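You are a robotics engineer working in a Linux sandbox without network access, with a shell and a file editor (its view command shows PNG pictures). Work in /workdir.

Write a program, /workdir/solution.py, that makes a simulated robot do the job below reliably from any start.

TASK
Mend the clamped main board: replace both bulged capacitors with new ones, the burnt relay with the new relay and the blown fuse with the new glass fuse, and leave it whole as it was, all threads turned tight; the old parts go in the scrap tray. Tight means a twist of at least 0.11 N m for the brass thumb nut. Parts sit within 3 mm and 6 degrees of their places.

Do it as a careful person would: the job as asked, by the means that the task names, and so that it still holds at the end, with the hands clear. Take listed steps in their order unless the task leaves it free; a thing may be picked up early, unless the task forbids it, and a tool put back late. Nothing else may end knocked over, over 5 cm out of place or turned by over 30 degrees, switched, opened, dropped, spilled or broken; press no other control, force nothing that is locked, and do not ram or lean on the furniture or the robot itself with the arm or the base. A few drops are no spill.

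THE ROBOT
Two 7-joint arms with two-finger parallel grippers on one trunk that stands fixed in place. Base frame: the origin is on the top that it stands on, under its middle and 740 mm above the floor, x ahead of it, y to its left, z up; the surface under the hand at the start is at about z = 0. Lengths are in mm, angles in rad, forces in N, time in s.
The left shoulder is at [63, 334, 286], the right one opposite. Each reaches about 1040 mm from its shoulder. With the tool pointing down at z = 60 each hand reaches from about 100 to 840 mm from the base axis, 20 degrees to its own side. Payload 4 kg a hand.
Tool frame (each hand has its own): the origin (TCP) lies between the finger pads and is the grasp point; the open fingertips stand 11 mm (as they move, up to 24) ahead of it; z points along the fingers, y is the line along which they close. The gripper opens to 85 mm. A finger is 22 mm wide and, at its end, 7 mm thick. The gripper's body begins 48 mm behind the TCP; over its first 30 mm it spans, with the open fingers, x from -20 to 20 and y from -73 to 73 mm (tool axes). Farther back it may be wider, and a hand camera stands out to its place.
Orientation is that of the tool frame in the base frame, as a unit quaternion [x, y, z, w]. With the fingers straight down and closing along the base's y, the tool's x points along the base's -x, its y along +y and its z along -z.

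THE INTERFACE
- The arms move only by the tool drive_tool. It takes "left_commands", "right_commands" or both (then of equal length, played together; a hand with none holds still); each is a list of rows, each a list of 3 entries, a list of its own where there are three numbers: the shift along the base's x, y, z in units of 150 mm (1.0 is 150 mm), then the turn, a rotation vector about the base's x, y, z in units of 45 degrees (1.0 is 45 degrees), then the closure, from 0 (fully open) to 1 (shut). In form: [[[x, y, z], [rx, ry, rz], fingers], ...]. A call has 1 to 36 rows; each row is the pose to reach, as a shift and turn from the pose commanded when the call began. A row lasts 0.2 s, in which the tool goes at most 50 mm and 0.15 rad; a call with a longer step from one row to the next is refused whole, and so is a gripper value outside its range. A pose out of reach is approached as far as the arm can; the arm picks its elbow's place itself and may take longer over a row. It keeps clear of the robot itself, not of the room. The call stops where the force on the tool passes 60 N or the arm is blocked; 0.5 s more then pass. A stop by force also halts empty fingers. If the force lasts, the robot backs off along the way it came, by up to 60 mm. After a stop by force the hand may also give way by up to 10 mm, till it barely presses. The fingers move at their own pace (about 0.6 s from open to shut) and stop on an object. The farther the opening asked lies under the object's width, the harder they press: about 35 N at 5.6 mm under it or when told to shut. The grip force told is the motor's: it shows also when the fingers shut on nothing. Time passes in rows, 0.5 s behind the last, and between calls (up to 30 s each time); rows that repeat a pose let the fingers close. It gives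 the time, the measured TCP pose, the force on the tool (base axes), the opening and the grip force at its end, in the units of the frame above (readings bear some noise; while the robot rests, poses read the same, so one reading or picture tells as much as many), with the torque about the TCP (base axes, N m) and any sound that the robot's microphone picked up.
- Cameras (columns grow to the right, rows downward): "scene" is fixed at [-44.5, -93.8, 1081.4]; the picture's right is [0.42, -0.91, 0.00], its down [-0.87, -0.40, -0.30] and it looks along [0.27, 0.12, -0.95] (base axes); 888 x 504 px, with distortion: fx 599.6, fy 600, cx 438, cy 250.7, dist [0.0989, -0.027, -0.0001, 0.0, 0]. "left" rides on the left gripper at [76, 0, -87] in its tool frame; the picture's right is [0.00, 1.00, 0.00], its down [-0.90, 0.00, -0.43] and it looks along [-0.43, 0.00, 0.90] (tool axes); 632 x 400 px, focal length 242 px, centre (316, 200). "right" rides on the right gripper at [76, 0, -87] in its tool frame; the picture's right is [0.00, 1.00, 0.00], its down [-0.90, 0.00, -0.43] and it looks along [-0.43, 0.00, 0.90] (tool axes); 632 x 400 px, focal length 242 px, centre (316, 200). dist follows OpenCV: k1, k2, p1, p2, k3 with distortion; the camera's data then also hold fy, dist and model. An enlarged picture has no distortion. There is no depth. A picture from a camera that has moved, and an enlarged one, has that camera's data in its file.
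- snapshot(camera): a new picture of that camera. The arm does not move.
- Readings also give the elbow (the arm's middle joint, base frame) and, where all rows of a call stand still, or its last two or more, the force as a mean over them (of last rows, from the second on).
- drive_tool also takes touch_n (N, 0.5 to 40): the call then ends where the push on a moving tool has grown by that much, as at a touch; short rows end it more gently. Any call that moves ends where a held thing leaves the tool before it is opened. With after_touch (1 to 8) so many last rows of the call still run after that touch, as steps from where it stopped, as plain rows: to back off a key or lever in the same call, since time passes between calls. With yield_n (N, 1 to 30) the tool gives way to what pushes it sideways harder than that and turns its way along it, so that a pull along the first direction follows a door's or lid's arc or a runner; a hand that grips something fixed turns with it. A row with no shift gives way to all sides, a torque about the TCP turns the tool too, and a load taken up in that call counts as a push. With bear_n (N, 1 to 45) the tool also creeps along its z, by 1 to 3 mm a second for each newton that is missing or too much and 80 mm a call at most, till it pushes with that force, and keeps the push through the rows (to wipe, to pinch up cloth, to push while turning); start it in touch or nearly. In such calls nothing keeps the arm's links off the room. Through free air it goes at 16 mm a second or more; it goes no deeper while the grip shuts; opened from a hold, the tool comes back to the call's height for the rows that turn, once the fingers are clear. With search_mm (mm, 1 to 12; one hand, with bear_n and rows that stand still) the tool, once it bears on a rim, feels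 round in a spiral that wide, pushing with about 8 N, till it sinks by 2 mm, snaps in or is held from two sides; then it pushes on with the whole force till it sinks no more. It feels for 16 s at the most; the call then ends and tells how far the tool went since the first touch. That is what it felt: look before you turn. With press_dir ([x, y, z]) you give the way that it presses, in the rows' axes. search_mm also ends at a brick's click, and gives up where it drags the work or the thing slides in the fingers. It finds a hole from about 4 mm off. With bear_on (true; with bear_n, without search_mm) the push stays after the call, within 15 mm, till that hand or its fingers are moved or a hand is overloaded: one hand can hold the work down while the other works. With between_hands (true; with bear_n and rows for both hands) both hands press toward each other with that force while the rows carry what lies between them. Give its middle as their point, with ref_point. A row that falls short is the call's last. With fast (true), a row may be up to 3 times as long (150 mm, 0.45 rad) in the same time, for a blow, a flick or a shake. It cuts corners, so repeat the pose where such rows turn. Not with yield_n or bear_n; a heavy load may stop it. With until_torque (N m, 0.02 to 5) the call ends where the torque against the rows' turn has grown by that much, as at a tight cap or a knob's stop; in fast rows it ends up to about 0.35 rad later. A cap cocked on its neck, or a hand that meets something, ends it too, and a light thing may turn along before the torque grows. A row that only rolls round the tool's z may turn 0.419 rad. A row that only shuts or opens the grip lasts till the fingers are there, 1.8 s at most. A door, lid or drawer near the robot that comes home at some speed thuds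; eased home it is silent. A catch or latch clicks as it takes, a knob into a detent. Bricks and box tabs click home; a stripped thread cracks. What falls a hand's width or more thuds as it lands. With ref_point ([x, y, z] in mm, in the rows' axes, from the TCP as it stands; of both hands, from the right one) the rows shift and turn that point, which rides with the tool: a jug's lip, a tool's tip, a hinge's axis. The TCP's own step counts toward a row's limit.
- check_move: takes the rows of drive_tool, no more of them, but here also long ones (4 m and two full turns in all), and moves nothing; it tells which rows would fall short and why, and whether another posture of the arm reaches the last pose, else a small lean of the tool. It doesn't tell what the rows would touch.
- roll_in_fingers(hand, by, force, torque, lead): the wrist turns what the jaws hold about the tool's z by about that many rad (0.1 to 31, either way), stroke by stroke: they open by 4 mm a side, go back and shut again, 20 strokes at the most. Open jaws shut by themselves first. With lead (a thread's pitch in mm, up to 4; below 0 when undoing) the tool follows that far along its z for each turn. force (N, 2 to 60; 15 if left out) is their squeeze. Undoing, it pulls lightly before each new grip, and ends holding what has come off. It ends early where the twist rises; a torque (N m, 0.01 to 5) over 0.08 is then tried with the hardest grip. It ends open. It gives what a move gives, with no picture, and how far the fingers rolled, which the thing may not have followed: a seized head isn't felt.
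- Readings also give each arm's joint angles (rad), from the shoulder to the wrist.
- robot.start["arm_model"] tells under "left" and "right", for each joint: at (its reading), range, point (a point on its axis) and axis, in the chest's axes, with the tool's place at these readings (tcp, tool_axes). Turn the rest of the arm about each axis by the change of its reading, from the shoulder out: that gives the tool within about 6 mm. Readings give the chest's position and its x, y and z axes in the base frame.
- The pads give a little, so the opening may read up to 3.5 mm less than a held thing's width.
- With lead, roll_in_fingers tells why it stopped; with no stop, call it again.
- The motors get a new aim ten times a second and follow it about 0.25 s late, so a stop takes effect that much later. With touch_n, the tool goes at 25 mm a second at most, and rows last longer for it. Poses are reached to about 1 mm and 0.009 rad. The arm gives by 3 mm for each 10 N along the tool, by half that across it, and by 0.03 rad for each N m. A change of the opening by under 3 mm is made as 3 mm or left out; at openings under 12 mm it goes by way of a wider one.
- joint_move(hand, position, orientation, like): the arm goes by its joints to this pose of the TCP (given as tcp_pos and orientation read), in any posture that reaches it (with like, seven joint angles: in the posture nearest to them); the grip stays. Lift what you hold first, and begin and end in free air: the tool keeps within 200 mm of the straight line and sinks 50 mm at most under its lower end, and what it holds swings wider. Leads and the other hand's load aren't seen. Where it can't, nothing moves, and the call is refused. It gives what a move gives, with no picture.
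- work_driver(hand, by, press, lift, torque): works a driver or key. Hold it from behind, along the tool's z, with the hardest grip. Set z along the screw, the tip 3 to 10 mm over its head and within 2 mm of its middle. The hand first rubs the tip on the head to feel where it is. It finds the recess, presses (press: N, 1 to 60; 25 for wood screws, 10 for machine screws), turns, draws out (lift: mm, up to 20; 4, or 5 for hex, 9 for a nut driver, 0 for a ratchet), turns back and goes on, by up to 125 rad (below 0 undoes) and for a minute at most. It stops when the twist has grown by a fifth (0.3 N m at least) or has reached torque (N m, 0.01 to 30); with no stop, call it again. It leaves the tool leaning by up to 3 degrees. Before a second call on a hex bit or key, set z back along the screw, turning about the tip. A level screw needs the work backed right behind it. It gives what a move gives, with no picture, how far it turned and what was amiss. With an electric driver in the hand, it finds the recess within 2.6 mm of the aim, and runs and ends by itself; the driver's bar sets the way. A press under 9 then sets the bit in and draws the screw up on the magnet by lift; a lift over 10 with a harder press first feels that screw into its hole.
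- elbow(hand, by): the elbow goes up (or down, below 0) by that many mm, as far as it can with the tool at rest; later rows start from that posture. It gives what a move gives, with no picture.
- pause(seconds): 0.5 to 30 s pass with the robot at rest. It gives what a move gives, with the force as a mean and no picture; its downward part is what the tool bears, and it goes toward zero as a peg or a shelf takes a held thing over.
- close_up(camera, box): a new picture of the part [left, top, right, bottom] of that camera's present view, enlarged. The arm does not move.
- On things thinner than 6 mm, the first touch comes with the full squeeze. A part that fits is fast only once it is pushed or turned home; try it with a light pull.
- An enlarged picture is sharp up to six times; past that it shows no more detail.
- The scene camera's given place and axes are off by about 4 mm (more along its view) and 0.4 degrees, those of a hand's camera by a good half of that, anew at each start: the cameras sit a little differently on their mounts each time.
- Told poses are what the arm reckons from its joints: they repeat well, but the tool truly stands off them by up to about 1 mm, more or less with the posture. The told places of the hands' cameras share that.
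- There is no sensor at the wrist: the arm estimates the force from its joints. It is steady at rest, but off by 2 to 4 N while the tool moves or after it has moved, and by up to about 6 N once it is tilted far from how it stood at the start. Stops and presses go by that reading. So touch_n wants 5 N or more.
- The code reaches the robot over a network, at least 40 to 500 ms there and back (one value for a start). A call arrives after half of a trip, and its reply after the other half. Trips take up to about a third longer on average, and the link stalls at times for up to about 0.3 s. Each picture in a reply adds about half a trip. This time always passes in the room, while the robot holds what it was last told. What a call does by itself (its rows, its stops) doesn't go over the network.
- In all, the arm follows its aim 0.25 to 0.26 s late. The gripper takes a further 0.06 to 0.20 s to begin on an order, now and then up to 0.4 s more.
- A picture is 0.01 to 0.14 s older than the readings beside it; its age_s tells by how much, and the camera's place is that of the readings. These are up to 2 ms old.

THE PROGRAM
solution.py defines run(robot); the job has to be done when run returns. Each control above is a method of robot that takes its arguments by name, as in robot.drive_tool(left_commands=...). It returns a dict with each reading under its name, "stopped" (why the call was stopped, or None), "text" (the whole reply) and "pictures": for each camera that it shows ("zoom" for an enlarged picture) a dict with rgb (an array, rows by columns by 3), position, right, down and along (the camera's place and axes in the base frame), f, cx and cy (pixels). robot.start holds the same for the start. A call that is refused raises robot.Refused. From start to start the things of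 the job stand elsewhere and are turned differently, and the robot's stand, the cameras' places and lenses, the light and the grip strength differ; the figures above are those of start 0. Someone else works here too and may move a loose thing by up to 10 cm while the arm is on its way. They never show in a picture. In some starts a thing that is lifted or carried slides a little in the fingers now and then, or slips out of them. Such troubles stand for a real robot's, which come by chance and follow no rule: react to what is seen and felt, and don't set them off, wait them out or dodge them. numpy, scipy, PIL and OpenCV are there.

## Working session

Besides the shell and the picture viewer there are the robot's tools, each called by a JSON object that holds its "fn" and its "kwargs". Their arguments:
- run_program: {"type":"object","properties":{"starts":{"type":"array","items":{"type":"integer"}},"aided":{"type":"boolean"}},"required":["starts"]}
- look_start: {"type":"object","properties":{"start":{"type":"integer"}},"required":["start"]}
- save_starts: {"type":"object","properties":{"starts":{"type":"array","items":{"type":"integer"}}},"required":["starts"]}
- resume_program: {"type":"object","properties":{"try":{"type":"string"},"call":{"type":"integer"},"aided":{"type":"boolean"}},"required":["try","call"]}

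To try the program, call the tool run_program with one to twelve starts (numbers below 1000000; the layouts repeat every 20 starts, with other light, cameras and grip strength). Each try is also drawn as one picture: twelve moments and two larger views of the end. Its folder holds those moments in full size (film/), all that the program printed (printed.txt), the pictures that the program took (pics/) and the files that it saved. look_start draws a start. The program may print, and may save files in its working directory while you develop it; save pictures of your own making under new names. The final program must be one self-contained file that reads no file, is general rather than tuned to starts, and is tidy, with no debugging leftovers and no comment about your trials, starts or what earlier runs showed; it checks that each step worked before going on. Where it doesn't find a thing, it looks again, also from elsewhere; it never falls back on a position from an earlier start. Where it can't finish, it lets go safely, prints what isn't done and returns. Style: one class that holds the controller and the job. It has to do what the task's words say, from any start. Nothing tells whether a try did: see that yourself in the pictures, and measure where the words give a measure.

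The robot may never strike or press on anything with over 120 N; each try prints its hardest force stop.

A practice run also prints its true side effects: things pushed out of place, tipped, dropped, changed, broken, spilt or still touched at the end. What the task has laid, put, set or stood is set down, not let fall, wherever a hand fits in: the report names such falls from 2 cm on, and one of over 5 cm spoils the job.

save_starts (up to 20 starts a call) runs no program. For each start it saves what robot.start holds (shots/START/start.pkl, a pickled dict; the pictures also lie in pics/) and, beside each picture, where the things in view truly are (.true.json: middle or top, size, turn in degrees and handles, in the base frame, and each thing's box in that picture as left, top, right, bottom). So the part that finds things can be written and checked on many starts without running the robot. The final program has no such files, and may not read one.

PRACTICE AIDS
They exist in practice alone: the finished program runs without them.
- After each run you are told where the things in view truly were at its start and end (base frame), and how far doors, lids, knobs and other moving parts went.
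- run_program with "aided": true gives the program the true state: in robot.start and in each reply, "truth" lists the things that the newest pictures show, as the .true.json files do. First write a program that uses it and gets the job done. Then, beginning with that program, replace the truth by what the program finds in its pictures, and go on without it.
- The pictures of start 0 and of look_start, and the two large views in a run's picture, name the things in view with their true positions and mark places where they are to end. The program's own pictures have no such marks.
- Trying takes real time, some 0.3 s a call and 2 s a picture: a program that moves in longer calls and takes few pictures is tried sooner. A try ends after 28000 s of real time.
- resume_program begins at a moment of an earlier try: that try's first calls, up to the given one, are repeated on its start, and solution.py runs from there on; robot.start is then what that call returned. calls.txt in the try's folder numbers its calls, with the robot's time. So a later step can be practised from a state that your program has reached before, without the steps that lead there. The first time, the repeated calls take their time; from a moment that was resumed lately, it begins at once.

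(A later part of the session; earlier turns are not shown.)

```bash
cd /workdir && cat src/p2_vision.py
```

```text
    # ---------------------------------------------------------------- pictures

    @staticmethod
    def told_camera(picture):
        axes = np.c_[picture["right"], picture["down"], picture["along"]]
        return pose(picture["position"], Rotation.from_matrix(axes).as_matrix())

    @staticmethod
    def tones_of(rgb):
        """log(red / green), log(blue / green) and log(green) of each pixel."""
        red, green, blue = np.log(blur(rgb.astype(np.float32), 0.8) + 6).transpose(2, 0, 1)
        return np.dstack([red - green, blue - green, green])

    def colour_cast(self, picture):
        tones = self.tones_of(picture["rgb"])
        grey = (norm(tones[..., :2]) < 0.25) & (tones[..., 2] > 4) & (tones[..., 2] < 5.4)
        return np.float32([*np.median(tones[grey, :2], axis=0), 0])

    def view_of(self, camera, picture):
        told = self.told_camera(picture)
        return {"camera": camera, "rgb": picture["rgb"], "tones": self.tones_of(picture["rgb"]) - self.cast[camera],
                "told": told, "dist": picture.get("dist"),
                "pose": told @ self.mount_error.get(camera, np.eye(4)),
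                "focal": np.array([picture["f"], picture.get("fy", picture["f"])], float),
                "centre": np.array([picture["cx"], picture["cy"]], float)}

    def look(self, camera):
        return self.view_of(camera, self.call("snapshot", camera=camera)["pictures"][camera])

    def enlarge(self, camera, points, margin=1.15):
        """An enlarged picture of some points from where the camera stands, or None if they are out of view."""
        whole = self.view_of(camera, self.robot.start["pictures"][camera])
        if camera in OTHER:
            whole["pose"] = self.tool(camera) @ self.mount[camera] @ self.mount_error[camera]
        size = np.array(whole["rgb"].shape[1::-1], float)
        pixels = self.project(whole, points)
        middle = (pixels.min(axis=0) + pixels.max(axis=0)) / 2
        if (middle < 0).any() or (middle > size).any():
            return None
        half = size / 2 * np.clip((np.ptp(pixels, axis=0) / size).max() * margin, 1 / 6, 1)
        middle = np.clip(middle, half, size - half)
        box = [int(round(value)) for value in (*(middle - half), *(middle + half))]
        return self.view_of(camera, self.call("close_up", camera=camera, box=box)["pictures"]["zoom"])

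    @staticmethod
    def project(view, points):
        local = (np.asarray(points, float) - view["pose"][:3, 3]) @ view["pose"][:3, :3]
        flat = local[..., :2] / np.maximum(local[..., 2:], 1e-3)
        if view["dist"] is not None:
            square = np.minimum((flat ** 2).sum(axis=-1, keepdims=True), 1.5)
            flat = flat * (1 + view["dist"][0] * square + view["dist"][1] * square ** 2)
        return view["centre"] + view["focal"] * flat

    @staticmethod
    def rays(view, pixels):
        """The directions in which a camera sees some pixels."""
        flat = bent = (np.asarray(pixels, float) - view["centre"]) / view["focal"]
        for _ in range(0 if view["dist"] is None else 4):
            square = (flat ** 2).sum(axis=-1, keepdims=True)
            flat = bent / (1 + view["dist"][0] * square + view["dist"][1] * square ** 2)
        return unit(np.concatenate([flat, np.ones_like(flat[..., :1])], axis=-1) @ view["pose"][:3, :3].T)

    @staticmethod
    def coloured(tones, colour):
        """How far, from 0 to 1, some tones show a colour."""
        hue, spread, faint, full, washed = COLOURS[colour]
        along, across = np.moveaxis(tones[..., :2] @ turn("z", hue)[:2, :2].astype(np.float32), -1, 0)
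        along = along - (1.8 + spread / 8) * np.maximum(np.abs(across) - 0.03 - along * spread / 57, 0)
        along /= 1 - washed * np.clip((tones[..., 2] - 5.3) / 0.2, 0, 1)
        return np.clip((along - faint) / (full - faint), 0, 1)

    # ---------------------------------------------------------------- the board and the cameras

    def board_guesses(self, views, step=5.0):
        """Frames at which the views show the board's pattern, the likeliest first."""
        spots = lattice(np.arange(-100, 950, step), np.arange(-800, 800, step))
        local = lattice(np.arange(-220, 221, step), np.arange(-220, 221, step))
        plans = [np.max([sample(self.coloured(view["tones"], colour), self.project(view, spots + [0, 0, height]))
                         for view in views], axis=0) for colour, height, _ in BOARD_PATTERN]
        found = []
        for heading in range(0, 360, 10):
            x, y, _ = np.moveaxis(carry(turn("z", -heading), local), -1, 0)
            scores = 0
            for plan, (_, _, patches) in zip(plans, BOARD_PATTERN):
                kernel = np.zeros(x.shape, np.float32)
                for x0, x1, y0, y1, weight in patches:
                    kernel[(x > x0) & (x < x1) & (y > y0) & (y < y1)] = weight
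                scores = scores + cv2.filter2D(plan, -1, kernel, borderType=cv2.BORDER_CONSTANT)
            for _ in range(3):
                best = np.unravel_index(scores.argmax(), scores.shape)
                found.append((scores[best], shift(*spots[best]) @ turn("z", heading)))
                scores[norm(spots - spots[best]) < 150] = -np.inf
        guesses = []
        for _, frame in sorted(found, key=lambda each: -each[0]):
            if all(norm(frame[:3, 3] - other[:3, 3]) > 60 for other in guesses):
                guesses.append(frame)
        return guesses

    def dark_spots(self, view, top, step=0.4):
        """Small dark spots in the plane of a frame, in that frame."""
        xs, ys = np.arange(-100, 100, step), np.arange(-140, 140, step)
        grey = sample(view["tones"][..., 2] + 10, self.project(view, carry(top, lattice(xs, ys))))
        depth = blur(cv2.morphologyEx(grey, cv2.MORPH_BLACKHAT, np.ones((13, 13))), 2)
        sharp = blur(grey, 5) - blur(grey, 2)
        rows, columns = np.nonzero((sharp == cv2.dilate(sharp, np.ones((9, 9)))) & (sharp > 0.06) & (depth > 0.2))
        near = np.arange(-5, 6)
        spots = []
        for row, column in zip(rows, columns):
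            weights = np.maximum(sharp[row - 5:row + 6, column - 5:column + 6] - 0.3 * sharp[row, column], 0)
            if weights.shape == (11, 11):
                offset = np.array([near @ weights.sum(axis=1), near @ weights.sum(axis=0)]) / weights.sum()
                spots.append((xs[row], ys[column]) + step * offset)
        return np.reshape(spots, (-1, 2))

    @staticmethod
    def grow_grid(spots, seed):
        """The spots that form a square grid with the seed, and their places in it."""
        around = spots[np.argsort(norm(spots - seed))[1:5]] - seed
        if np.abs(norm(around / DOT_PITCH) - 1).max() > 0.3 or norm(around.sum(axis=0)) > 1.5:
            return spots[:0], spots[:0]
        across = around[np.argmax(around[:, 0])]
        along = around[np.argmax(around @ (-across[1], across[0]))]
        places = (spots - seed) @ np.linalg.pinv([across, along])
        for reach in (1, 2, 4, 7, 12, 21):
            fits = (norm(places - places.round()) < 0.16) & (np.abs(places).max(axis=1) < reach + 0.5)
            mapping = cv2.findHomography(spots[fits], places[fits].round())[0] if fits.sum() > 6 else None
            if mapping is None:
                return spots[:0], spots[:0]
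            places = cv2.perspectiveTransform(spots[None], mapping)[0]
        fits = norm(places - places.round()) < 0.09
        return spots[fits], places[fits].round()

    def read_dots(self, view, cover):
        """The dots of a cover that lies about there: their points on it and their pixels; None if too few show."""
        height = BODIES["cover"][3]
        top = cover @ shift(z=height)
        spots = self.dark_spots(view, top) if view else ()
        if len(spots) < 30:
            return None
        spots, places = max((self.grow_grid(spots, seed) for seed in spots[np.argsort(norm(spots))[:150:3]]),
                            key=lambda grid: len(grid[0]))
        best = (29, None, None)
        for places in (places, places @ [[0, 1], [-1, 0]]):
            for corner in product(range(-21, 2), repeat=2):
                points = (places - corner - (2.5, 10)) * DOT_PITCH
                inside = (np.abs(points) < DOT_PITCH * (3, 10.5)).all(axis=1)
                if inside.sum() > best[0]:
                    points = points * np.sign((points * spots)[inside].sum())
                    score = inside.sum() - norm((points - spots)[inside]).mean() / 500
                    best = max(best, (score, points[inside], spots[inside]), key=lambda each: each[0])
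        _, points, spots = best
        if points is None:
            return None
        return np.c_[points, np.full(len(points), height)], self.project(view, carry(top, np.c_[spots, 0 * spots[:, 0]]))

    def calibrate(self, hand, sightings, cover):
        """Finds how the camera sits on its mount from (view, dots) of the cover, and returns the cover's frame."""
        spread = np.r_[[2.0] * 3, [0.004] * 3, 50, 50, 1, np.tile([0.35] * 3 + [0.0008] * 3, len(sightings))]

        def parts(values):
            values = values * spread
            return twist(values[:6]), cover @ twist([*values[6:8], 0, 0, 0, values[8]]), values[9:].reshape(-1, 6)

        def errors(values):
            mount_error, frame, wobbles = parts(values)
            misses = [(self.project({**view, "pose": view["told"] @ twist(wobble) @ mount_error}, carry(frame, points))
                       - pixels).ravel() for (view, (points, pixels)), wobble in zip(sightings, wobbles)]
            return np.concatenate([*misses, values])

        self.mount_error[hand], frame, _ = parts(least_squares(errors, np.zeros(len(spread))).x)
        return frame

    def place_leaflet(self, views):
        """Finds the leaflet that leans behind the board by its bright outline, and makes it an obstacle."""
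        half, length, lean = LEAFLET
        rim = [((0, y, z), (0, 0, inward)) for y in np.linspace(10 - half, half - 10, 24)
               for z, inward in ((0, 1), (length, -1))]
        rim += [((0, side * half, z), (0, -side, 0)) for z in np.linspace(10, length - 10, 18) for side in (1, -1)]
        points, inward = np.array(rim).swapaxes(0, 1)
        best = np.array([215.0, 0.0, 0.0])
        for band, steps, counts in ((9, (8, 10, 3), (11, 22, 8)), (5, (2, 2.5, 0.7), (6, 6, 6))):
            tries = best + np.array(list(product(*(np.arange(-count, count + 1) for count in counts)))) * steps
            feet = np.array([self.board @ shift(x, y) @ turn("z", heading) for x, y, heading in tries])
            scores = 0
            for view in views:
                bright = blur(view["tones"][..., 2], band / 7)
                inner, outer = (sample(bright, self.project(view, carry(feet @ turn("y", lean), points + step * inward)))
                                for step in (band, -band))
                scores += np.where(np.minimum(inner, outer) > 3.9, np.clip(inner - outer, -0.1, 0.25), 0).sum(axis=1)
            best, foot = tries[scores.argmax()], feet[scores.argmax()]
        self.solids["leaflet"] = [solid(foot @ turn("y", lean), -5, 8, -half - 3, half + 3, 0, length + 3),
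                                  solid(foot, 0, 193, -half - 3, half + 3, 0, 4),
                                  solid(foot, 60, 193, -half - 3, half + 3, 0, 110)]

    # ---------------------------------------------------------------- fitting shapes to pictures

    def edge_map(self, view, name, middle, softness, plain=False):
        """A view reduced to the directions of its edges and of the rise of a thing's colour, blurred by so many mm."""
        kind = kind_of(name)
        pixels = max(softness * view["focal"][0] / norm(middle - view["pose"][:3, 3]), 0.7)
        shrink, tinted = min(1, 1.5 / pixels), kind in COLOURS and name != "burnt relay"
        colour = self.coloured(view["tones"], kind) if tinted else 0 * view["tones"][..., 0]
        layers = np.dstack([view["tones"] * (1, 1, 0.6), colour]).astype(np.float32)
        layers = blur(cv2.resize(layers, None, fx=shrink, fy=shrink, interpolation=cv2.INTER_AREA), pixels * shrink)
        down, right = np.gradient(layers, axis=(0, 1))
        slopes, near = right + 1j * down, np.ones((7, 7))
        lines = (slopes[..., :3] ** 2).sum(axis=2) / (cv2.dilate(norm(slopes[..., :3]) ** 2, near) + 4e-4)
        rise = slopes[..., 3] / (cv2.dilate(np.abs(slopes[..., 3]), near) + 0.05)
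        return {**view, "focal": view["focal"] * shrink, "centre": (view["centre"] + 0.5) * shrink - 0.5,
                "edges": np.dstack([lines, rise]).astype(np.complex64).view(np.float32), "tinted": tinted,
                "kind": kind, "bits": WIREFRAMES[kind][not plain]}

    @staticmethod
    def bits_in_sight(chart, frames):
        """Pairs of a frame and a bit of edge that shows; how clearly it does, and which side has the colour."""
        points, _, lefts, rights, looks = np.split(chart["bits"], 5, axis=1)
        creased, tinted, marked = looks.T
        eyes = carry(inverse(frames), [chart["pose"][:3, 3]])[:, 0].astype(np.float32)
        left, right = (eyes @ normals.T - (points * normals).sum(axis=1) for normals in (lefts, rights))
        outline = (left > 0) != (right > 0)
        clarity = np.where(outline, 1, creased * np.clip(np.minimum(left, right) * (3 / norm(eyes))[:, None] - 0.6, 0, 1))
        which, bit = np.nonzero(clarity)
        half_x, half_y, radius, _ = BODIES[chart["kind"]]
        under, sight = COLLAR[1] * (chart["kind"] == "nut") - points[bit, 2], eyes[which] - points[bit]
        x, y = np.abs(points[bit, :2] + sight[:, :2] * (under / np.maximum(sight[:, 2], 1e-3))[:, None]).T
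        covered = np.hypot(np.maximum(x - half_x + radius, 0), np.maximum(y - half_y + radius, 0)) <= radius
        which, bit = (each[~covered | (under < 0.1)] for each in (which, bit))
        sides = np.where(outline[which, bit], tinted[bit] * np.sign(left[which, bit]), marked[bit])
        return which, bit, clarity[which, bit], sides * chart["tinted"]

    def support(self, chart, frames):
        """For each frame: the length of the thing's edges that an edge map bears out, and of those that should show."""
        if len(frames) > 400:
            return np.hstack([self.support(chart, part) for part in np.array_split(frames, 1 + len(frames) // 400)])
        which, bit, clarity, sides = self.bits_in_sight(chart, frames)
        seen = (inverse(chart["pose"]) @ frames).astype(np.float32)[which, :3]
        points, strides = (np.einsum("nij,nj->ni", seen[:, :, :3], chart["bits"][bit, at:at + 3]) for at in (0, 3))
        points += seen[:, :, 3]
        flat = points[:, :2] / points[:, 2:]
        across = (strides[:, :2] - flat * strides[:, 2:]) @ (-1j, 1)
        lengths = np.abs(across) + 1e-6
        pixels = chart["centre"] + chart["focal"] * flat
        values = sample(chart["edges"], np.pad(pixels, ((0, 1000 - len(bit) % 1000), (0, 0))).reshape(-1, 1000, 2))
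        lines, rise = values.reshape(-1, 4)[:len(bit)].view(np.complex64).T
        lines, rise = (lines * np.conj(across / lengths) ** 2).real, (rise * np.conj(across / lengths)).real
        lengths *= clarity * ((pixels > 0) & (pixels < chart["edges"].shape[1::-1])).all(axis=1)
        borne = lengths * np.where(sides, (lines + sides * rise) / 2, lines)
        return np.array([np.bincount(which, each, len(frames)) for each in (borne, lengths)])

    def merit(self, charts, frames):
        return sum((1, -0.2) @ self.support(chart, frames) for chart in charts)

    def climb(self, levels, placing, values, width):
        """Improves six values by sampling round them, on ever finer edge maps; returns their merit and them.

        Placing turns the values into a frame; each is likely to lie within 1 of zero, and within width of its best.
        """
        covariance = 0
        for level, charts in enumerate(levels):
            covariance += np.eye(6) * np.square(width * 0.45 ** level)
            for _ in range(4):
                steps = self.random.multivariate_normal(np.zeros(6), covariance, 32)
                tries = values + np.vstack([steps, -steps])
                best = tries[np.argsort(norm(tries) ** 2 - self.merit(charts, placing(tries)))[:8]] - values
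                values, covariance = values + best.mean(axis=0), 0.3 * covariance + 0.7 * best.T @ best / 8
        return self.merit(levels[-1], placing(values[None]))[0] - values @ values, values

    def best_few(self, merits, frames, count, gap):
        """The indices of the best frames that lie apart from each other."""
        kept = []
        for index in np.argsort(-merits)[:300]:
            if len(kept) < count and all(self.apart(frames[index], frames[other]) > gap for other in kept):
                kept.append(index)
        return kept

    def locate(self, views, name, starts, basis, spread, trust=0.0):
        """A thing's pose near one of the starts, and the share of its edges that the views bear out.

        It may be shifted along and turned about the axes of the basis; spread tells how far (mm, degrees).
        Trust is the merit that it takes, for each radian, to believe that the thing is another way round.
        """
        kind, middle = kind_of(name), middle_of(name, starts[0])
        grain = max(1, BODIES[kind][0] / 30)
        spread = np.array(spread) * [1, 1, 1, *[np.pi / 180] * 3]
        fine = np.minimum(1, grain * np.array([0.8] * 3 + [0.04] * 3) / spread)

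        def levels(views, *softnesses, plain=False):
            return [[self.edge_map(view, name, middle, grain * softness, plain) for view in views]
                    for softness in softnesses]

        def round_(start):
            return lambda values: basis @ twist(values * spread) @ inverse(basis) @ start

        rough = levels(views, *((1.2, 0.8, 0.5) if kind == "fuse" else (2.2, 1.2, 0.7)), plain=True)
        starts = np.repeat(starts, max(40, 600 // len(starts)), axis=0)
        tries = self.random.normal(0, 1.1, (len(starts), 6))
        frames = round_(starts)(tries)
        found = [(*self.climb(rough, round_(starts[index]), tries[index], 0.6), starts[index])
                 for index in self.best_few(self.merit(rough[0], frames) - norm(tries) ** 2, frames, 3, 6)]
        _, values, start = max(found, key=lambda each: each[0])
        frame = round_(start)(values)
        if len(views) > 1:
            own = [self.climb(levels([view], 1, 0.5, plain=True), lambda six: round_(frame)(six * fine), 0 * values, 1.5)
                   for view in views]
            views = [{**view, "pose": frame @ inverse(round_(frame)(six * fine)) @ view["pose"]}
                     for view, (_, six) in zip(views, own)]
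        sharp, centre = levels(views, 0.5, 0.3), shift(z=BODIES[kind][3] / 2)
        turns = centre @ np.array(LIKENESSES.get(kind, [np.eye(4)])) @ inverse(centre)
        doubts = trust * norm(difference(np.eye(4), turns)[1])
        found = [(self.climb(sharp, round_(start @ turns[index]), values, fine), index)
                 for index in self.best_few(self.merit(sharp[0], frame @ turns) - doubts, turns, 4, 12)]
        (_, values), index = max(found, key=lambda each: each[0][0] - doubts[each[1]])
        frame = round_(start @ turns[index])(values)
        borne, shown = sum(self.support(chart, frame[None])[:, 0] for chart in sharp[0])
        return frame, borne / max(shown, 20)

    @staticmethod
    def resting_poses(kind):
        """The ways that a plain body can rest with its middle at the origin."""
        half_x, half_y, radius, height = BODIES[kind]
        poses = []
        for tilt, roll in product(RESTS[kind], (0, 90) if kind == "relay" else (0,)):
            upright = tilt != 90
            headings = [0] if upright and radius == half_x else range(0, 360 if kind == "nut" else 180, 15)
            if not (upright and roll):
                poses += [turn("z", heading) @ turn("x", tilt) @ turn("z", roll) @ shift(z=-height / 2)
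                          for heading in headings]
        return np.array(poses)

    def best_pose(self, views, name, middle):
        """Of all the ways that a thing may rest round a point, the one that suits the views best, and how well."""
        kind, basis = kind_of(name), shift(*middle)
        loose = basis @ self.resting_poses(kind)
        flat = np.array([shift(z=-lowest(name, frame, pins=False)) @ frame for frame in loose])
        if kind in ("tray", "foam"):
            return self.locate(views, name, flat, basis, (12, 12, 0.02, 0.02, 0.02, 8))
        found = [self.locate(views, name, loose, basis, (3, 3, 2.5, 8, 8, 8))]
        if lowest(name, found[0][0]) < 5:
            frame, share = self.locate(views, name, flat, basis, (3, 3, 0.3, 0.5, 0.5, 8))
            found.append((frame, share + 0.03))
        return max(found, key=lambda each: each[1])
```

```bash
cd /workdir && cat src/p2x_finding.py
```

```text
    # ---------------------------------------------------------------- finding things

    def view_from(self, hand, target, distance, headings=range(0, 360, 45), slants=(14, 30, 0), skip=()):
        """Moves a hand's camera to a clear sight of a point, preferring the earlier slants; tells whether it could."""
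        sight, eye = turn("y", -14)[:3, 2], self.mount[hand][:3, 3]
        ways = list(product(headings, enumerate(slants), (distance, 0.8 * distance, 1.25 * distance)))
        tools = np.array([shift(*target) @ turn("z", heading) @ turn("y", 14 - slant) @ DOWN
                          @ shift(*-(eye + far * sight)) for heading, (_, slant), far in ways])
        lines = np.linspace(carry(tools, [eye])[:, 0], target, 40, axis=1)
        spread = np.broadcast_to(np.linspace(14, 4, 40)[:, None], lines.shape[:2] + (1,))
        room = self.gaps(np.concatenate([lines, spread], axis=2), skip, self.body(OTHER[hand]))
        room = np.where(norm(lines - target) > 22, room, FAR).min(axis=1)
        options = [(0.7 * rank + (far != distance) + max(0, 4 - gap) / 3, [tool])
                   for (_, (rank, _), far), tool, gap in zip(ways, tools, room) if gap > -5]
        try:
            self.approach(hand, options, slack=8)
        except NoWay:
            return False
        return True

    def blobs(self, view, kind):
        """The rays toward patches of a thing's colour, and the solid angles that these fill."""
        mask = (blur(self.coloured(view["tones"], kind), 1) > 0.45).astype(np.uint8)
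        size = 1 + 2 * int(view["focal"][0] / 150)
        _, _, stats, centres = cv2.connectedComponentsWithStats(
            cv2.morphologyEx(mask, cv2.MORPH_CLOSE, np.ones((size, size))))
        large = np.flatnonzero(stats[1:, cv2.CC_STAT_AREA] >= 10) + 1
        rays = self.rays(view, centres[large])
        return rays, stats[large, cv2.CC_STAT_AREA] / view["focal"].prod() * (rays @ view["pose"][:3, 2]) ** 3

    def lookalikes(self, name):
        """The middle and the size of each other thing that has this one's colour and lies at a known place."""
        hue = COLOURS[kind_of(name)][0]
        return [(middle_of(other, frame), max(BODIES[kind_of(other)][0], BODIES[kind_of(other)][3] / 2))
                for other, frame in self.things.items() if other != name and other not in self.astray
                and kind_of(other) in COLOURS and abs(COLOURS[kind_of(other)][0] - hue) < 25]

    def spots_of(self, view, name):
        """Where the view shows patches of a thing's colour and size, at places where such a thing may lie."""
        kind, eye = kind_of(name), view["pose"][:3, 3]
        half_x, half_y, _, height = BODIES[kind]
        area, rise = 2 * half_x * max(height, 2 * half_y), min(half_y, height / 2)
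        unlikely = ("leaflet", "trunk", "next bench", "walls", "tall parts", "studs")
        likely = [each for each in (*self.solids, *self.things) if each not in unlikely]
        spots = []
        for ray, filled in zip(*self.blobs(view, kind)):
            line = np.c_[eye + np.outer(np.arange(40, 1500, 3), ray), np.full(487, rise)]
            steps = np.flatnonzero(self.gaps(line, [*unlikely, name]) < 0)
            if len(steps) and self.gaps(line[:steps[0] + 1] * [1, 1, 1, 0], likely).min() > -12:
                spot = line[steps[0], :3]
                x, y, _ = carry(inverse(self.board), spot)
                known = any(norm(np.cross(ray, middle - eye)) < size + 2 and norm(middle - spot) < 2 * size + rise
                            for middle, size in self.lookalikes(name))
                if 0.25 < filled * norm(spot - eye) ** 2 / area < 2.2 and x > -350 and y < 400 and not known:
                    spots.append(spot)
        return spots

    def examine(self, name, spot):
        """Looks at a spot from several sides; the pose of the thing if that is what lies there, else None."""
        kind = kind_of(name)
        half_x, _, _, height = BODIES[kind]
        large = half_x > 30
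        for hand in [hand for hand in (RIGHT, LEFT) if not self.held[hand]]:
            self.work_with(hand)
            views, weights, pull = [], np.eye(3) / 100, spot / 100
            for heading in (0, 120, 240):
                if len(views) == 1 + (not large) + (kind == "relay"):
                    break
                if not self.view_from(hand, spot, 190 + half_x, heading + np.array([0, 25, -25, 50, -50]),
                                      (14, 30) if large else (32, 20, 8), [name]):
                    continue
                view = self.enlarge(hand, spot + (max(half_x, height / 2) + 22) * np.vstack([np.eye(3), -np.eye(3)]))
                (rays, filled), eye = self.blobs(view, kind), view["pose"][:3, 3]
                if not len(rays):
                    break
                ray = rays[np.argmax(filled / (1 + (norm(np.cross(rays, spot - eye)) / half_x) ** 4))]
                across = np.eye(3) - np.outer(ray, ray)
                views, weights, pull = views + [view], weights + across, pull + across @ eye
                spot = np.linalg.solve(weights, pull)
            else:
                if not views:
                    continue
            if not views:
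                return None
            frame, share = self.best_pose(views, name, spot)
            known = any(norm(middle_of(name, frame) - middle) < 0.7 * size for middle, size in self.lookalikes(name))
            return frame if share > (0.4 if large else SEEN) and not known else None
        return None

    def search(self, name):
        """Finds a thing: first in what the cameras show as they stand, then from places round where it last was."""
        self.astray.add(name)
        last = middle_of(name, self.things[name]) if name in self.things else carry(self.board, (0, -200, 0))
        stations = carry(self.board, [(x, y, 20) for x in (-110, 110) for y in (-400, -220, -40, 140, 290)])
        stations = [None, last * [1, 1, 0] + [0, 0, 30], *sorted(stations, key=lambda station: norm(station - last))]
        seen = []
        for station in stations:
            hands = [hand for hand in (RIGHT, LEFT) if not self.held[hand]]
            if station is None:
                cameras = [*hands, "scene"]
            else:
                cameras = next(([hand] for hand in hands if self.work_with(hand) or self.view_from(hand, station, 280)), [])
            for view in [self.look(camera) for camera in cameras]:
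                if name == "cover":
                    frames = (self.cover_in(view, self.things[name]),)
                else:
                    spots = sorted(self.spots_of(view, name), key=lambda spot: norm(spot - last))
                    spots = [spot for spot in spots if all(norm(spot - other) > 20 for other in seen)]
                    seen += spots
                    frames = (self.examine(name, spot) for spot in spots)
                for frame in frames:
                    if frame is not None:
                        self.things[name] = frame
                        return self.astray.remove(name)
        raise RuntimeError(f"the {name} is nowhere to be seen")

    def cover_in(self, view, guess, least=121):
        """The cover's pose from its dots, or None if fewer than so many show."""
        dots = self.read_dots(view, guess)
        if dots is None or len(dots[0]) < least:
            return None
        top = guess @ shift(z=BODIES["cover"][3])
        points, spread = dots[0] - (0, 0, BODIES["cover"][3]), np.array([20, 20, 20, 0.1, 0.1, 0.3])
        six = least_squares(lambda six: np.r_[(self.project(view, carry(top @ twist(six), points)) - dots[1]).ravel(),
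                                              six / spread / 10], np.zeros(6), x_scale=spread).x
        return top @ twist(six) @ shift(z=-BODIES["cover"][3])

    def glance(self, hand, name):
        """Checks on a thing from where the hand stands and corrects its pose; tells whether it is still there."""
        if name in self.fitted and name in self.seats:
            self.things[name] = self.bias[hand] @ self.seats[name]
            return True
        frame = self.things[name]
        view = self.enlarge(hand, corners_of(name, frame, 8))
        if view is None:
            return False
        if name == "cover":
            frame = self.cover_in(view, frame, 60)
        else:
            spread = (1.5, 1.5, 0.2, 0.3, 0.3, 1) if name in self.fitted else (3, 3, 0.3, 0.7, 0.7, 6)
            frame, share = self.locate([view], name, [frame], shift(*middle_of(name, frame)), spread, trust=6)
            frame = frame if share > SEEN else None
        if frame is not None:
            self.things[name] = frame
        return frame is not None

    def measure_hold(self, hand):
        """Measures how a part sits between the fingers."""
        name, grip = self.held[hand]
        tool, across = self.tool(hand), self.tool(hand)[:3, 1]
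        frame = tool @ grip
        view = self.enlarge(hand, corners_of(name, frame, 6), 1)
        if name == "cover":
            frame = self.cover_in(view, frame, 40)
        else:
            frame = tool @ self.pinched(name, grip)
            along = frame[:3, 2] if abs(grip[1, 2]) < 0.7 else frame[:3, 0]
            basis = pose(middle_of(name, frame), np.c_[np.cross(across, along), across, along])
            spread = (2.5, 0.3, 2.5, 0.7, 6, 4 if kind_of(name) == "capacitor" else 0.7)
            frame, share = self.locate([view], name, [frame], basis, spread, trust=8)
            frame = frame if share > SEEN else None
        if frame is not None:
            self.held[hand] = name, inverse(tool) @ frame

    def sight_in_hand(self, looker, frame, name):
        """The pose of a part that the other hand holds out, from about that frame."""
        view = self.enlarge(looker, corners_of(name, frame, 8))
        if view:
            frame, share = self.locate([view], name, [frame], shift(*middle_of(name, frame)), (3, 3, 3, 4, 4, 4), trust=8)
            if share > SEEN:
                return frame
        raise RuntimeError(f"the {looker} camera does not make out the {name}")

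    def find_holes(self, hand, kind, seat, step=0.1):
        """A socket's frame as the hand's camera sees it."""
        view = self.enlarge(hand, carry(seat, rings(16, 12, 0, 0)))
        offsets = np.arange(-60, 61) * step
        size = tuple(int(side / step) // 2 * 2 + 1 for side in HOLES[kind][::-1])
        scores = 0
        for x, y in PINS[kind]:
            tones = sample(view["tones"], self.project(view, carry(seat, lattice(x + offsets, y + offsets))))
            bright = np.ascontiguousarray(tones[..., 2] + tones[..., 0])
            scores += cv2.blur(bright, (size[0] + 10, size[1] + 10)) - cv2.blur(bright, size)
        scores = scores[35:-35, 35:-35]
        row, column = np.unravel_index(scores.argmax(), scores.shape)
        return seat @ shift(offsets[35 + row], offsets[35 + column]) if scores.max() > 0.05 * len(PINS[kind]) else seat

    def find_bulged(self):
        """The names of the two capacitors whose tops are most stained."""
        names = [name for name in self.seats if kind_of(name) == "capacitor"]
        tops = np.array([carry(self.seats[name], lattice(range(-5, 6), range(-5, 6), 41)) for name in names])
        self.work_with(RIGHT)
        for heading in range(0, 360, 90):
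            if self.view_from(RIGHT, tops.mean(axis=(0, 1, 2)), 200, (heading, heading + 30, heading - 30)):
                view = self.enlarge(RIGHT, tops.reshape(-1, 3), 1.5)
                tones = np.array([sample(view["tones"], self.project(view, top)).mean(axis=(0, 1)) for top in tops])
                stain = tones[:, 0] - tones[:, 1]
                if np.median(stain) - stain.min() > 0.25:
                    return [name for name, value in zip(names, stain) if value > stain.min()]
        raise RuntimeError("no two capacitors look bulged")

    def tray_spots(self):
        """Spots (crowding, point) on the tray's floor."""
        for _ in range(2):
            tray = self.things["tray"]
            views = [self.enlarge(camera, corners_of("tray", tray, 10)) for camera in ("scene", *OTHER)]
            floor = carry(tray, lattice(np.arange(-72, 73, 3), np.arange(-57, 58, 3), 10))
            free = np.max([sample(self.coloured(view["tones"], "tray"), self.project(view, floor))
                           for view in views if view], axis=0) > 0.4
            if free.mean() > 0.6:
                break
            self.search("tray")
        room = 3 * cv2.distanceTransform(np.pad(free, 1).astype(np.uint8), cv2.DIST_L2, 3)[1:-1, 1:-1]
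        return [(max(0, 32 - room[row, column]) / 4, floor[row, column] - (0, 0, 6))
                for row in range(10, 39, 7) for column in (10, 19, 28)]
```

```bash
cd /workdir && cat src/p3_handling.py
```

```text
    # ---------------------------------------------------------------- grips

    @staticmethod
    def top_grips(name, frame, depth=None, headings=(90, -90)):
        """Grips (cost, pose) from a standing part's top, with the fingertips so deep below it."""
        half_x, _, _, height = BODIES[kind_of(name)]
        above = height - (depth or TOP_GRIP[kind_of(name)]) + fingertip(2 * half_x)
        return [(0.0, frame @ shift(z=above) @ turn("z", heading) @ DOWN) for heading in headings]

    def foot_grips(self, name, frame):
        """Grips that leave a part's top free for the other hand, with the camera toward the pins."""
        kind, axis = kind_of(name), frame[:3, 2]
        half_x, _, radius, height = BODIES[kind]
        if axis[2] < -0.9:
            return self.top_grips(name, frame @ shift(z=height) @ turn("x", 180), FOOT_GRIP[kind])
        across = unit(np.cross(UP, axis))
        if not radius:
            across = frame[:3, 0] * np.sign(frame[:3, 0] @ across)
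        if abs(axis[2]) > 0.5 or abs(across[2]) > 0.5:
            return []
        base = pose(carry(frame, (0, 0, FOOT_GRIP[kind] - 11)), np.c_[-axis, across, np.cross(across, axis)])
        leans = [(0, 0), (15, 0)] + [(30, 0), *product((0, 15), (14, -14))] * bool(radius)
        return [self.leaning_grip(name, frame, base, -pitch, roll) for pitch, roll in leans]

    def middle_grips(self, name, frame, axis=0):
        """Grips across the middle of a loose part; a box is taken across the given one of its level axes."""
        half_x, _, radius, _ = BODIES[kind_of(name)]
        if radius != half_x:
            across = frame[:3, [i for i in range(3) if i != np.abs(frame[2, :3]).argmax()][axis]]
            acrosses, leans = [across, -across], product((0, 20, -20, 40, -40), [0])
        elif abs(frame[2, 2]) > 0.7:
            acrosses = [(frame @ turn("z", heading))[:3, 0] for heading in range(0, 360, 30)]
            leans = product((0, 20, -20), [0])
        else:
            across = unit(np.cross(UP, frame[:3, 2]))
            acrosses, leans = [across, -across], [(40, 0), (-40, 0), *product((0, 20, -20), (0, 14, -14))]
        grips = []
        for across, (pitch, roll) in product(acrosses, leans):
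            ahead = unit(np.cross(UP, across))
            base = pose(middle_of(name, frame), np.c_[ahead, across, np.cross(ahead, across)])
            grips.append(self.leaning_grip(name, frame, base, pitch, roll))
        return grips

    @staticmethod
    def leaning_grip(name, frame, base, pitch, roll):
        """A grip (cost, pose) that leans away from the base pose and goes as deep as the part's support allows."""
        width, depth = width_of(name, frame, base[:3, 1]), width_of(name, frame, base[:3, 2]) / 2
        reach = depth - min(2.2, depth / 3) - np.abs(np.sin(np.radians([roll, pitch]))) @ (width / 2 + 13, 11)
        tool = base @ turn("x", roll) @ shift(z=min(reach, 9)) @ turn("y", pitch) @ shift(z=-fingertip(width))
        return abs(pitch) / 20 + abs(roll) / 7, tool

    def fuse_grips(self, name, frame):
        """Slanted grips, so that only a corner of each finger dips between the clips; the camera is on top."""
        centre, grips = middle_of(name, frame), []
        dip = 3.5 if name in self.fitted else 2.2
        for side, pitch, roll in product((1, -1), (45, 38), (0, 7, -7, 14, -14)):
            along = side * frame[:3, 2]
            across = unit(np.cross(-UP, along))
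            base = pose(centre, np.c_[along, across, np.cross(along, across)]) @ turn("x", roll)
            slope = np.tan(np.radians(pitch))
            tool = base @ shift(x=3.7 * (slope - 1 / slope), z=dip) @ turn("y", pitch) @ shift(x=11, z=-fingertip(6))
            grips.append(((45 - pitch + abs(roll)) / 7, tool))
        return grips

    def nut_grips(self, name, frame):
        """Grips that come as nearly from a nut's top as its pose allows."""
        if frame[2, 2] > 0.9:
            return self.top_grips(name, frame, headings=range(0, 360, 30))
        return [(cost + np.degrees(np.arccos(np.clip(-tool[:3, 2] @ frame[:3, 2], -1, 1))) / 8, tool)
                for cost, tool in self.middle_grips(name, frame)]

    def any_grips(self, name, frame):
        if kind_of(name) == "fuse":
            return self.fuse_grips(name, frame)
        if kind_of(name) == "nut":
            return self.nut_grips(name, frame)
        return self.top_grips(name, frame) if frame[2, 2] > 0.9 else self.middle_grips(name, frame)

    def crosswise_grips(self, name, frame):
        return self.middle_grips(name, frame, 1)

    # ---------------------------------------------------------------- taking

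    def rest(self, hand):
        """Takes an arm up and outward, out of the other's way."""
        if np.abs(self.joints(hand)[1:6] - RESTING).max() < 0.1:
            return
        shape = np.vstack([self.hand_shape(self.opening(hand)), self.load_shape(hand)])
        others = self.body(OTHER[hand])
        for outward in (0.45, 0.25, 0.1, -0.05, -0.2):
            joints = np.array([[-outward, *RESTING, np.clip(self.joints(hand)[6], -2, 2)]])
            gap, tools = self.arm_gaps(hand, joints, shape, others)
            if min(gap[0], self.gaps(self.placed(shape, tools), others=others).min()) > 4:
                if self.travel(hand, joints[0]):
                    return
        raise RuntimeError(f"the {hand} arm has no free way up")

    def work_with(self, hand):
        self.rest(OTHER[hand])

    def holder(self, name):
        return next((hand for hand in OTHER if self.held[hand] and self.held[hand][0] == name), None)

    @staticmethod
    def from_above(grips, height=HOVER):
        return [(cost, [raised(tool, height), tool]) for cost, tool in grips]

    def may_brush(self, name):
        """The obstacles that are no obstacles to fingers round this thing."""
        return [name, *{"fuse": ["clips", "spare clips"], "nut": ["studs"]}.get(kind_of(name), []) * (name in self.fitted)]

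    def can_reach(self, hand, grips, width, skip):
        """Whether the hand can get to one of the grips, once the other hand is out of its way."""
        column = self.body(OTHER[hand])[:5]
        return any(self.postures(hand, self.from_above(grips), width, skip, column, batches=3))

    def pick_up(self, name, hands, *styles):
        """Takes a thing with the first of the hands that can, in the first style of grip that leaves room.

        A style lists grips for a name and a pose. Returns the hand, or None if no grip is in reach.
        """
        if name in self.astray:
            self.search(name)
        frame = self.things[name]
        for margin, style, hand in product((9, 6) if kind_of(name) == "fuse" else (12, 6), styles, hands):
            grips = style(name, frame)
            opening = width_of(name, frame, grips[0][1][:3, 1]) + margin if grips else None
            if grips and self.can_reach(hand, grips, opening, self.may_brush(name)):
                self.take(hand, name, style, opening)
                return hand
        return None

    def get_hold_of(self, name, hands=(RIGHT, LEFT)):
        """The hand that holds a thing, after picking it up if need be."""
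        styles = [self.any_grips] + [self.crosswise_grips] * (kind_of(name) == "relay" and name not in self.fitted)
        hand = self.holder(name) or self.pick_up(name, hands, *styles)
        if not hand:
            self.astray |= {name} - self.fitted
            raise RuntimeError(f"no hand can get at the {name}")
        return hand

    def reach_for(self, hand, name, style, opening):
        """Brings the open fingers round a thing, looking again on the way."""
        self.work_with(hand)
        self.set_fingers(hand, opening)
        for _ in range(3):
            options = self.from_above(style(name, self.things[name]))
            planned = self.approach(hand, options, skip=self.may_brush(name))[1]
            if not self.glance(hand, name):
                self.astray.add(name)
                raise RuntimeError(f"the {name} is no longer where it was")
            tool = min((tool for _, tool in style(name, self.things[name])), key=lambda tool: self.apart(tool, planned))
            if self.apart(tool, planned) < 8:
                self.glide(hand, raised(tool, HOVER))
                self.glide(hand, raised(tool, 24))
                self.drive(hand, tool, pace=5, touch_n=12)
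                if self.now["stopped"]:
                    break
                return self.settle(hand, tool)
        self.astray |= {name} - self.fitted
        raise RuntimeError(f"the {hand} hand could not get round the {name}")

    @staticmethod
    def pinched(name, grip):
        """A part's pose in the tool's frame, once the fingers have squared and centred it."""
        grip = squared(name, grip, np.array([0.0, 1.0, 0.0]))
        return shift(y=-middle_of(name, grip)[1]) @ grip

    def close_on(self, hand, name, frame):
        """Shuts the fingers and takes the part on, if they stop at its width."""
        before, grip = self.opening(hand), self.pinched(name, inverse(self.tool(hand)) @ frame)
        self.set_fingers(hand, 0)
        if not -4.5 < self.opening(hand) - width_of(name, grip, np.array([0.0, 1.0, 0.0])) < 2:
            closed_to = self.opening(hand)
            self.set_fingers(hand, before)
            self.astray |= {name} - self.fitted - {self.held[OTHER[hand]] and self.held[OTHER[hand]][0]}
            raise RuntimeError(f"the {hand} hand closed to {closed_to} mm on the {name}")
        self.things.pop(name, None)
        self.held[hand], self.grip_width[hand] = (name, grip), self.opening(hand)

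    def take(self, hand, name, style, opening):
        """Picks a thing up, or pulls it out, and measures how it sits in the fingers."""
        self.reach_for(hand, name, style, opening)
        self.close_on(hand, name, self.things[name])
        self.fitted.discard(name)
        self.move_by(hand, z=COVER_LIFT, pace=3.5)
        if name != "cover":
            self.glide(hand, raised(self.aim[hand], HOVER - COVER_LIFT))
            self.measure_hold(hand)

    # ---------------------------------------------------------------- putting

    def put(self, hand, places):
        """Sets the held thing down at the best of the places (cost, pose) and draws the hand back."""
        name, grip = self.held[hand]
        opening = self.grip_width[hand] + 12
        options = self.from_above([(cost, frame @ inverse(grip)) for cost, frame in places])
        planned = self.approach(hand, options, opening)[1]
        self.measure_hold(hand)
        slid = lowest(name, planned @ grip) - lowest(name, planned @ self.held[hand][1])
        tool = shift(z=max(slid, -0.5)) @ planned
        self.glide(hand, raised(tool, 16))
        self.drive(hand, tool, pace=4, touch_n=8)
        self.release(hand, opening)

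    def release(self, hand, opening):
        self.let_go(hand)
        self.set_fingers(hand, opening)
        self.glide(hand, raised(self.tool(hand), HOVER))

    def clear_places(self, name, resting, near, headings):
        """Places (cost, pose) on the open bench for a thing that rests as in the given pose, the best first."""
        centre = middle_of(name, resting)
        level = shift(-centre[0], -centre[1], 0.6 - lowest(name, resting)) @ resting
        spots = carry(self.board, [(x, y, 0) for x in range(-160, 400, 30) for y in range(-570, 330, 30)])
        ways = list(product(spots[(spots[:, 0] > 130) & (spots[:, 0] < 600)], headings))
        frames = np.array([shift(*spot) @ turn("z", heading) @ level for spot, heading in ways])
        balls = self.placed(self.part_shape(name), frames)
        columns = np.vstack([self.body(hand)[:2] for hand in OTHER])
        room = self.gaps(balls + [0, 0, 0, 20], ["bench", name], columns).min(axis=1)
        costs = np.array([norm(spot[:2] - near[:2]) / 150 + abs(heading) / 180 for spot, heading in ways])
        costs += np.maximum(0, 35 - room) / 20
        for other, frame in self.things.items():
            if other != name and frame[2, 3] < 30:
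                costs += np.maximum(0, 110 - norm(balls[:, :, :2] - frame[:2, 3]).min(axis=1)) / 25
        return [(costs[i], frames[i]) for i in np.argsort(costs) if room[i] > 3]

    def put_aside(self, hand, resting):
        """Sets the held thing on a clear spot of the bench, any way round, resting as in the given pose."""
        name = self.held[hand][0]
        self.put(hand, self.clear_places(name, resting, self.tool(hand)[:3, 3], (0, 45, -45, 90, -90, 180))[:200])

    def lay(self, hand, spots, fault):
        """Lays the held part on one of the spots (cost, point), with the slant of the hand that has the least fault."""
        name, grip = self.held[hand]
        places = []
        for heading, slant, roll in product(range(0, 360, 45), (0, 25, 40, 50, 60), (0, 180)):
            tool = turn("z", heading) @ turn("y", slant) @ turn("z", roll) @ DOWN
            tips = carry(tool, [(x, 0, fingertip(self.grip_width[hand])) for x in (-11, 11)])
            floor = min(lowest(name, tool @ grip) - 0.8, tips[:, 2].min() - 2.2)
            frame = shift(*-middle_of(name, tool @ grip)[:2], -floor) @ tool @ grip
            places += [(cost + fault(frame), shift(*spot) @ frame) for cost, spot in spots]
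        self.put(hand, places)

    def clear_spots(self, hand):
        """Spots (cost, point) on the open bench for the small part that a hand holds."""
        places = self.clear_places(self.held[hand][0], np.eye(4), self.tool(hand)[:3, 3], [0])
        return [(cost, frame[:3, 3] * (1, 1, 0)) for cost, frame in places[:25]]

    def scrap(self, name):
        """Pulls a worn part out and lays it in the tray."""
        self.worn.add(name)
        hand = self.get_hold_of(name, (LEFT, RIGHT))
        self.lay(hand, self.tray_spots(), lambda frame: middle_of(name, frame)[2] / 4)

    # ---------------------------------------------------------------- turning a part upright

    def fetch(self, name):
        """Gets a new part into a hand, held by its top; returns that hand."""
        for _ in range(4):
            hand = self.holder(name)
            if hand and self.held[hand][1][2, 2] < -0.95:
                return hand
            if hand:
                self.lay_in_the_open(hand)
            giver = self.pick_up(name, (RIGHT, LEFT), self.foot_grips)
            if giver:
                self.hand_over(giver)
            else:
                self.get_hold_of(name)
        raise RuntimeError(f"no hand gets the {name} by its top")

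    def lay_in_the_open(self, hand):
        """Lays the held part flat where a hand can take it by its foot."""
        name = self.held[hand][0]
        self.lay(hand, self.clear_spots(hand), lambda frame: middle_of(name, frame)[2] / 2 + 8 * abs(frame[2, 2]))
        self.astray.add(name)

    def hand_over(self, giver):
        """One hand holds a part out by its foot, and the other takes it by its top."""
        name, taker = self.held[giver][0], OTHER[giver]
        kind = kind_of(name)
        opening = 2 * BODIES[kind][0] + 12
        self.set_fingers(taker, opening)
        self.meet(giver, opening)
        self.measure_hold(giver)
        frame = self.tool(giver) @ self.held[giver][1]
        for _ in range(2):
            frame = self.sight_in_hand(taker, frame, name)
            tool = min((tool for _, tool in self.top_grips(name, frame)),
                       key=lambda tool: self.apart(tool, self.tool(taker)))
            self.glide(taker, tool @ shift(z=-TOP_GRIP[kind] - 12))
        self.drive(taker, tool, pace=4, touch_n=12)
        if self.now["stopped"]:
            raise RuntimeError(f"the {taker} hand could not get round the {name}")
        self.settle(taker, tool)
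        self.close_on(taker, name, frame)
        self.held[giver] = None
        self.set_fingers(giver, opening)
        self.glide(giver, self.tool(giver) @ shift(z=-HOVER))
        self.measure_hold(taker)

    def meet(self, giver, opening):
        """Brings both hands to a place where one can take the other's part; low down if possible."""
        (name, grip), taker = self.held[giver], OTHER[giver]
        slant = np.degrees(np.arccos(grip[2, 2]))
        here, meetings = self.tool(giver)[:3, 3], []
        spots = [(cost, *frame[:2, 3], z) for cost, frame in self.clear_places(name, np.eye(4), here, [0])[:60]
                 for z in (75, 110, 150, 200)]
        spots += [(3.0, *carry(self.board, (x, y, z))) for x, y, z in product((0, 60), (-200, -100, 0), (170, 230))]
        for _ in range(700):
            cost, x, y, z = spots[self.random.integers(len(spots))]
            lean = self.random.uniform(-20, 20) - (180 - slant) / 2
            tool = turn("z", self.random.uniform(0, 360)) @ turn("x", self.random.normal(0, 12)) @ turn("y", lean) @ DOWN
            tool = shift(*((x, y, z) - middle_of(name, tool @ grip))) @ tool
            meetings.append((cost + z / 40, tool))

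        def takings(tool):
            return [(0.0, [top @ shift(z=-HOVER), top]) for _, top in self.top_grips(name, tool @ grip)]

        def in_reach(tool):
            tracks = np.array([poses for _, poses in takings(tool)])
            span = norm(carry(tracks, [(0, 0, -309)])[:, :, 0] - self.arms[taker]["points"][1])
            return 260 < span.min() and span.max() < 715

        options = [(cost, [tool, tool @ shift(z=-HOVER)]) for cost, tool in meetings if in_reach(tool)]
        tried = set()
        for index, giving, _ in self.postures(giver, options, opening, slack=10, batches=20):
            if index in tried:
                continue
            tried.add(index)
            body = self.body(giver, giving)
            for _, taking, _ in self.postures(taker, takings(options[index][1][0]), opening,
                                              others=body[body[:, 3] > 12], slack=3):
                if self.travel(giver, giving) and self.travel(taker, taking):
                    return
                break
        raise RuntimeError(f"the hands find no place to pass the {name}")
```

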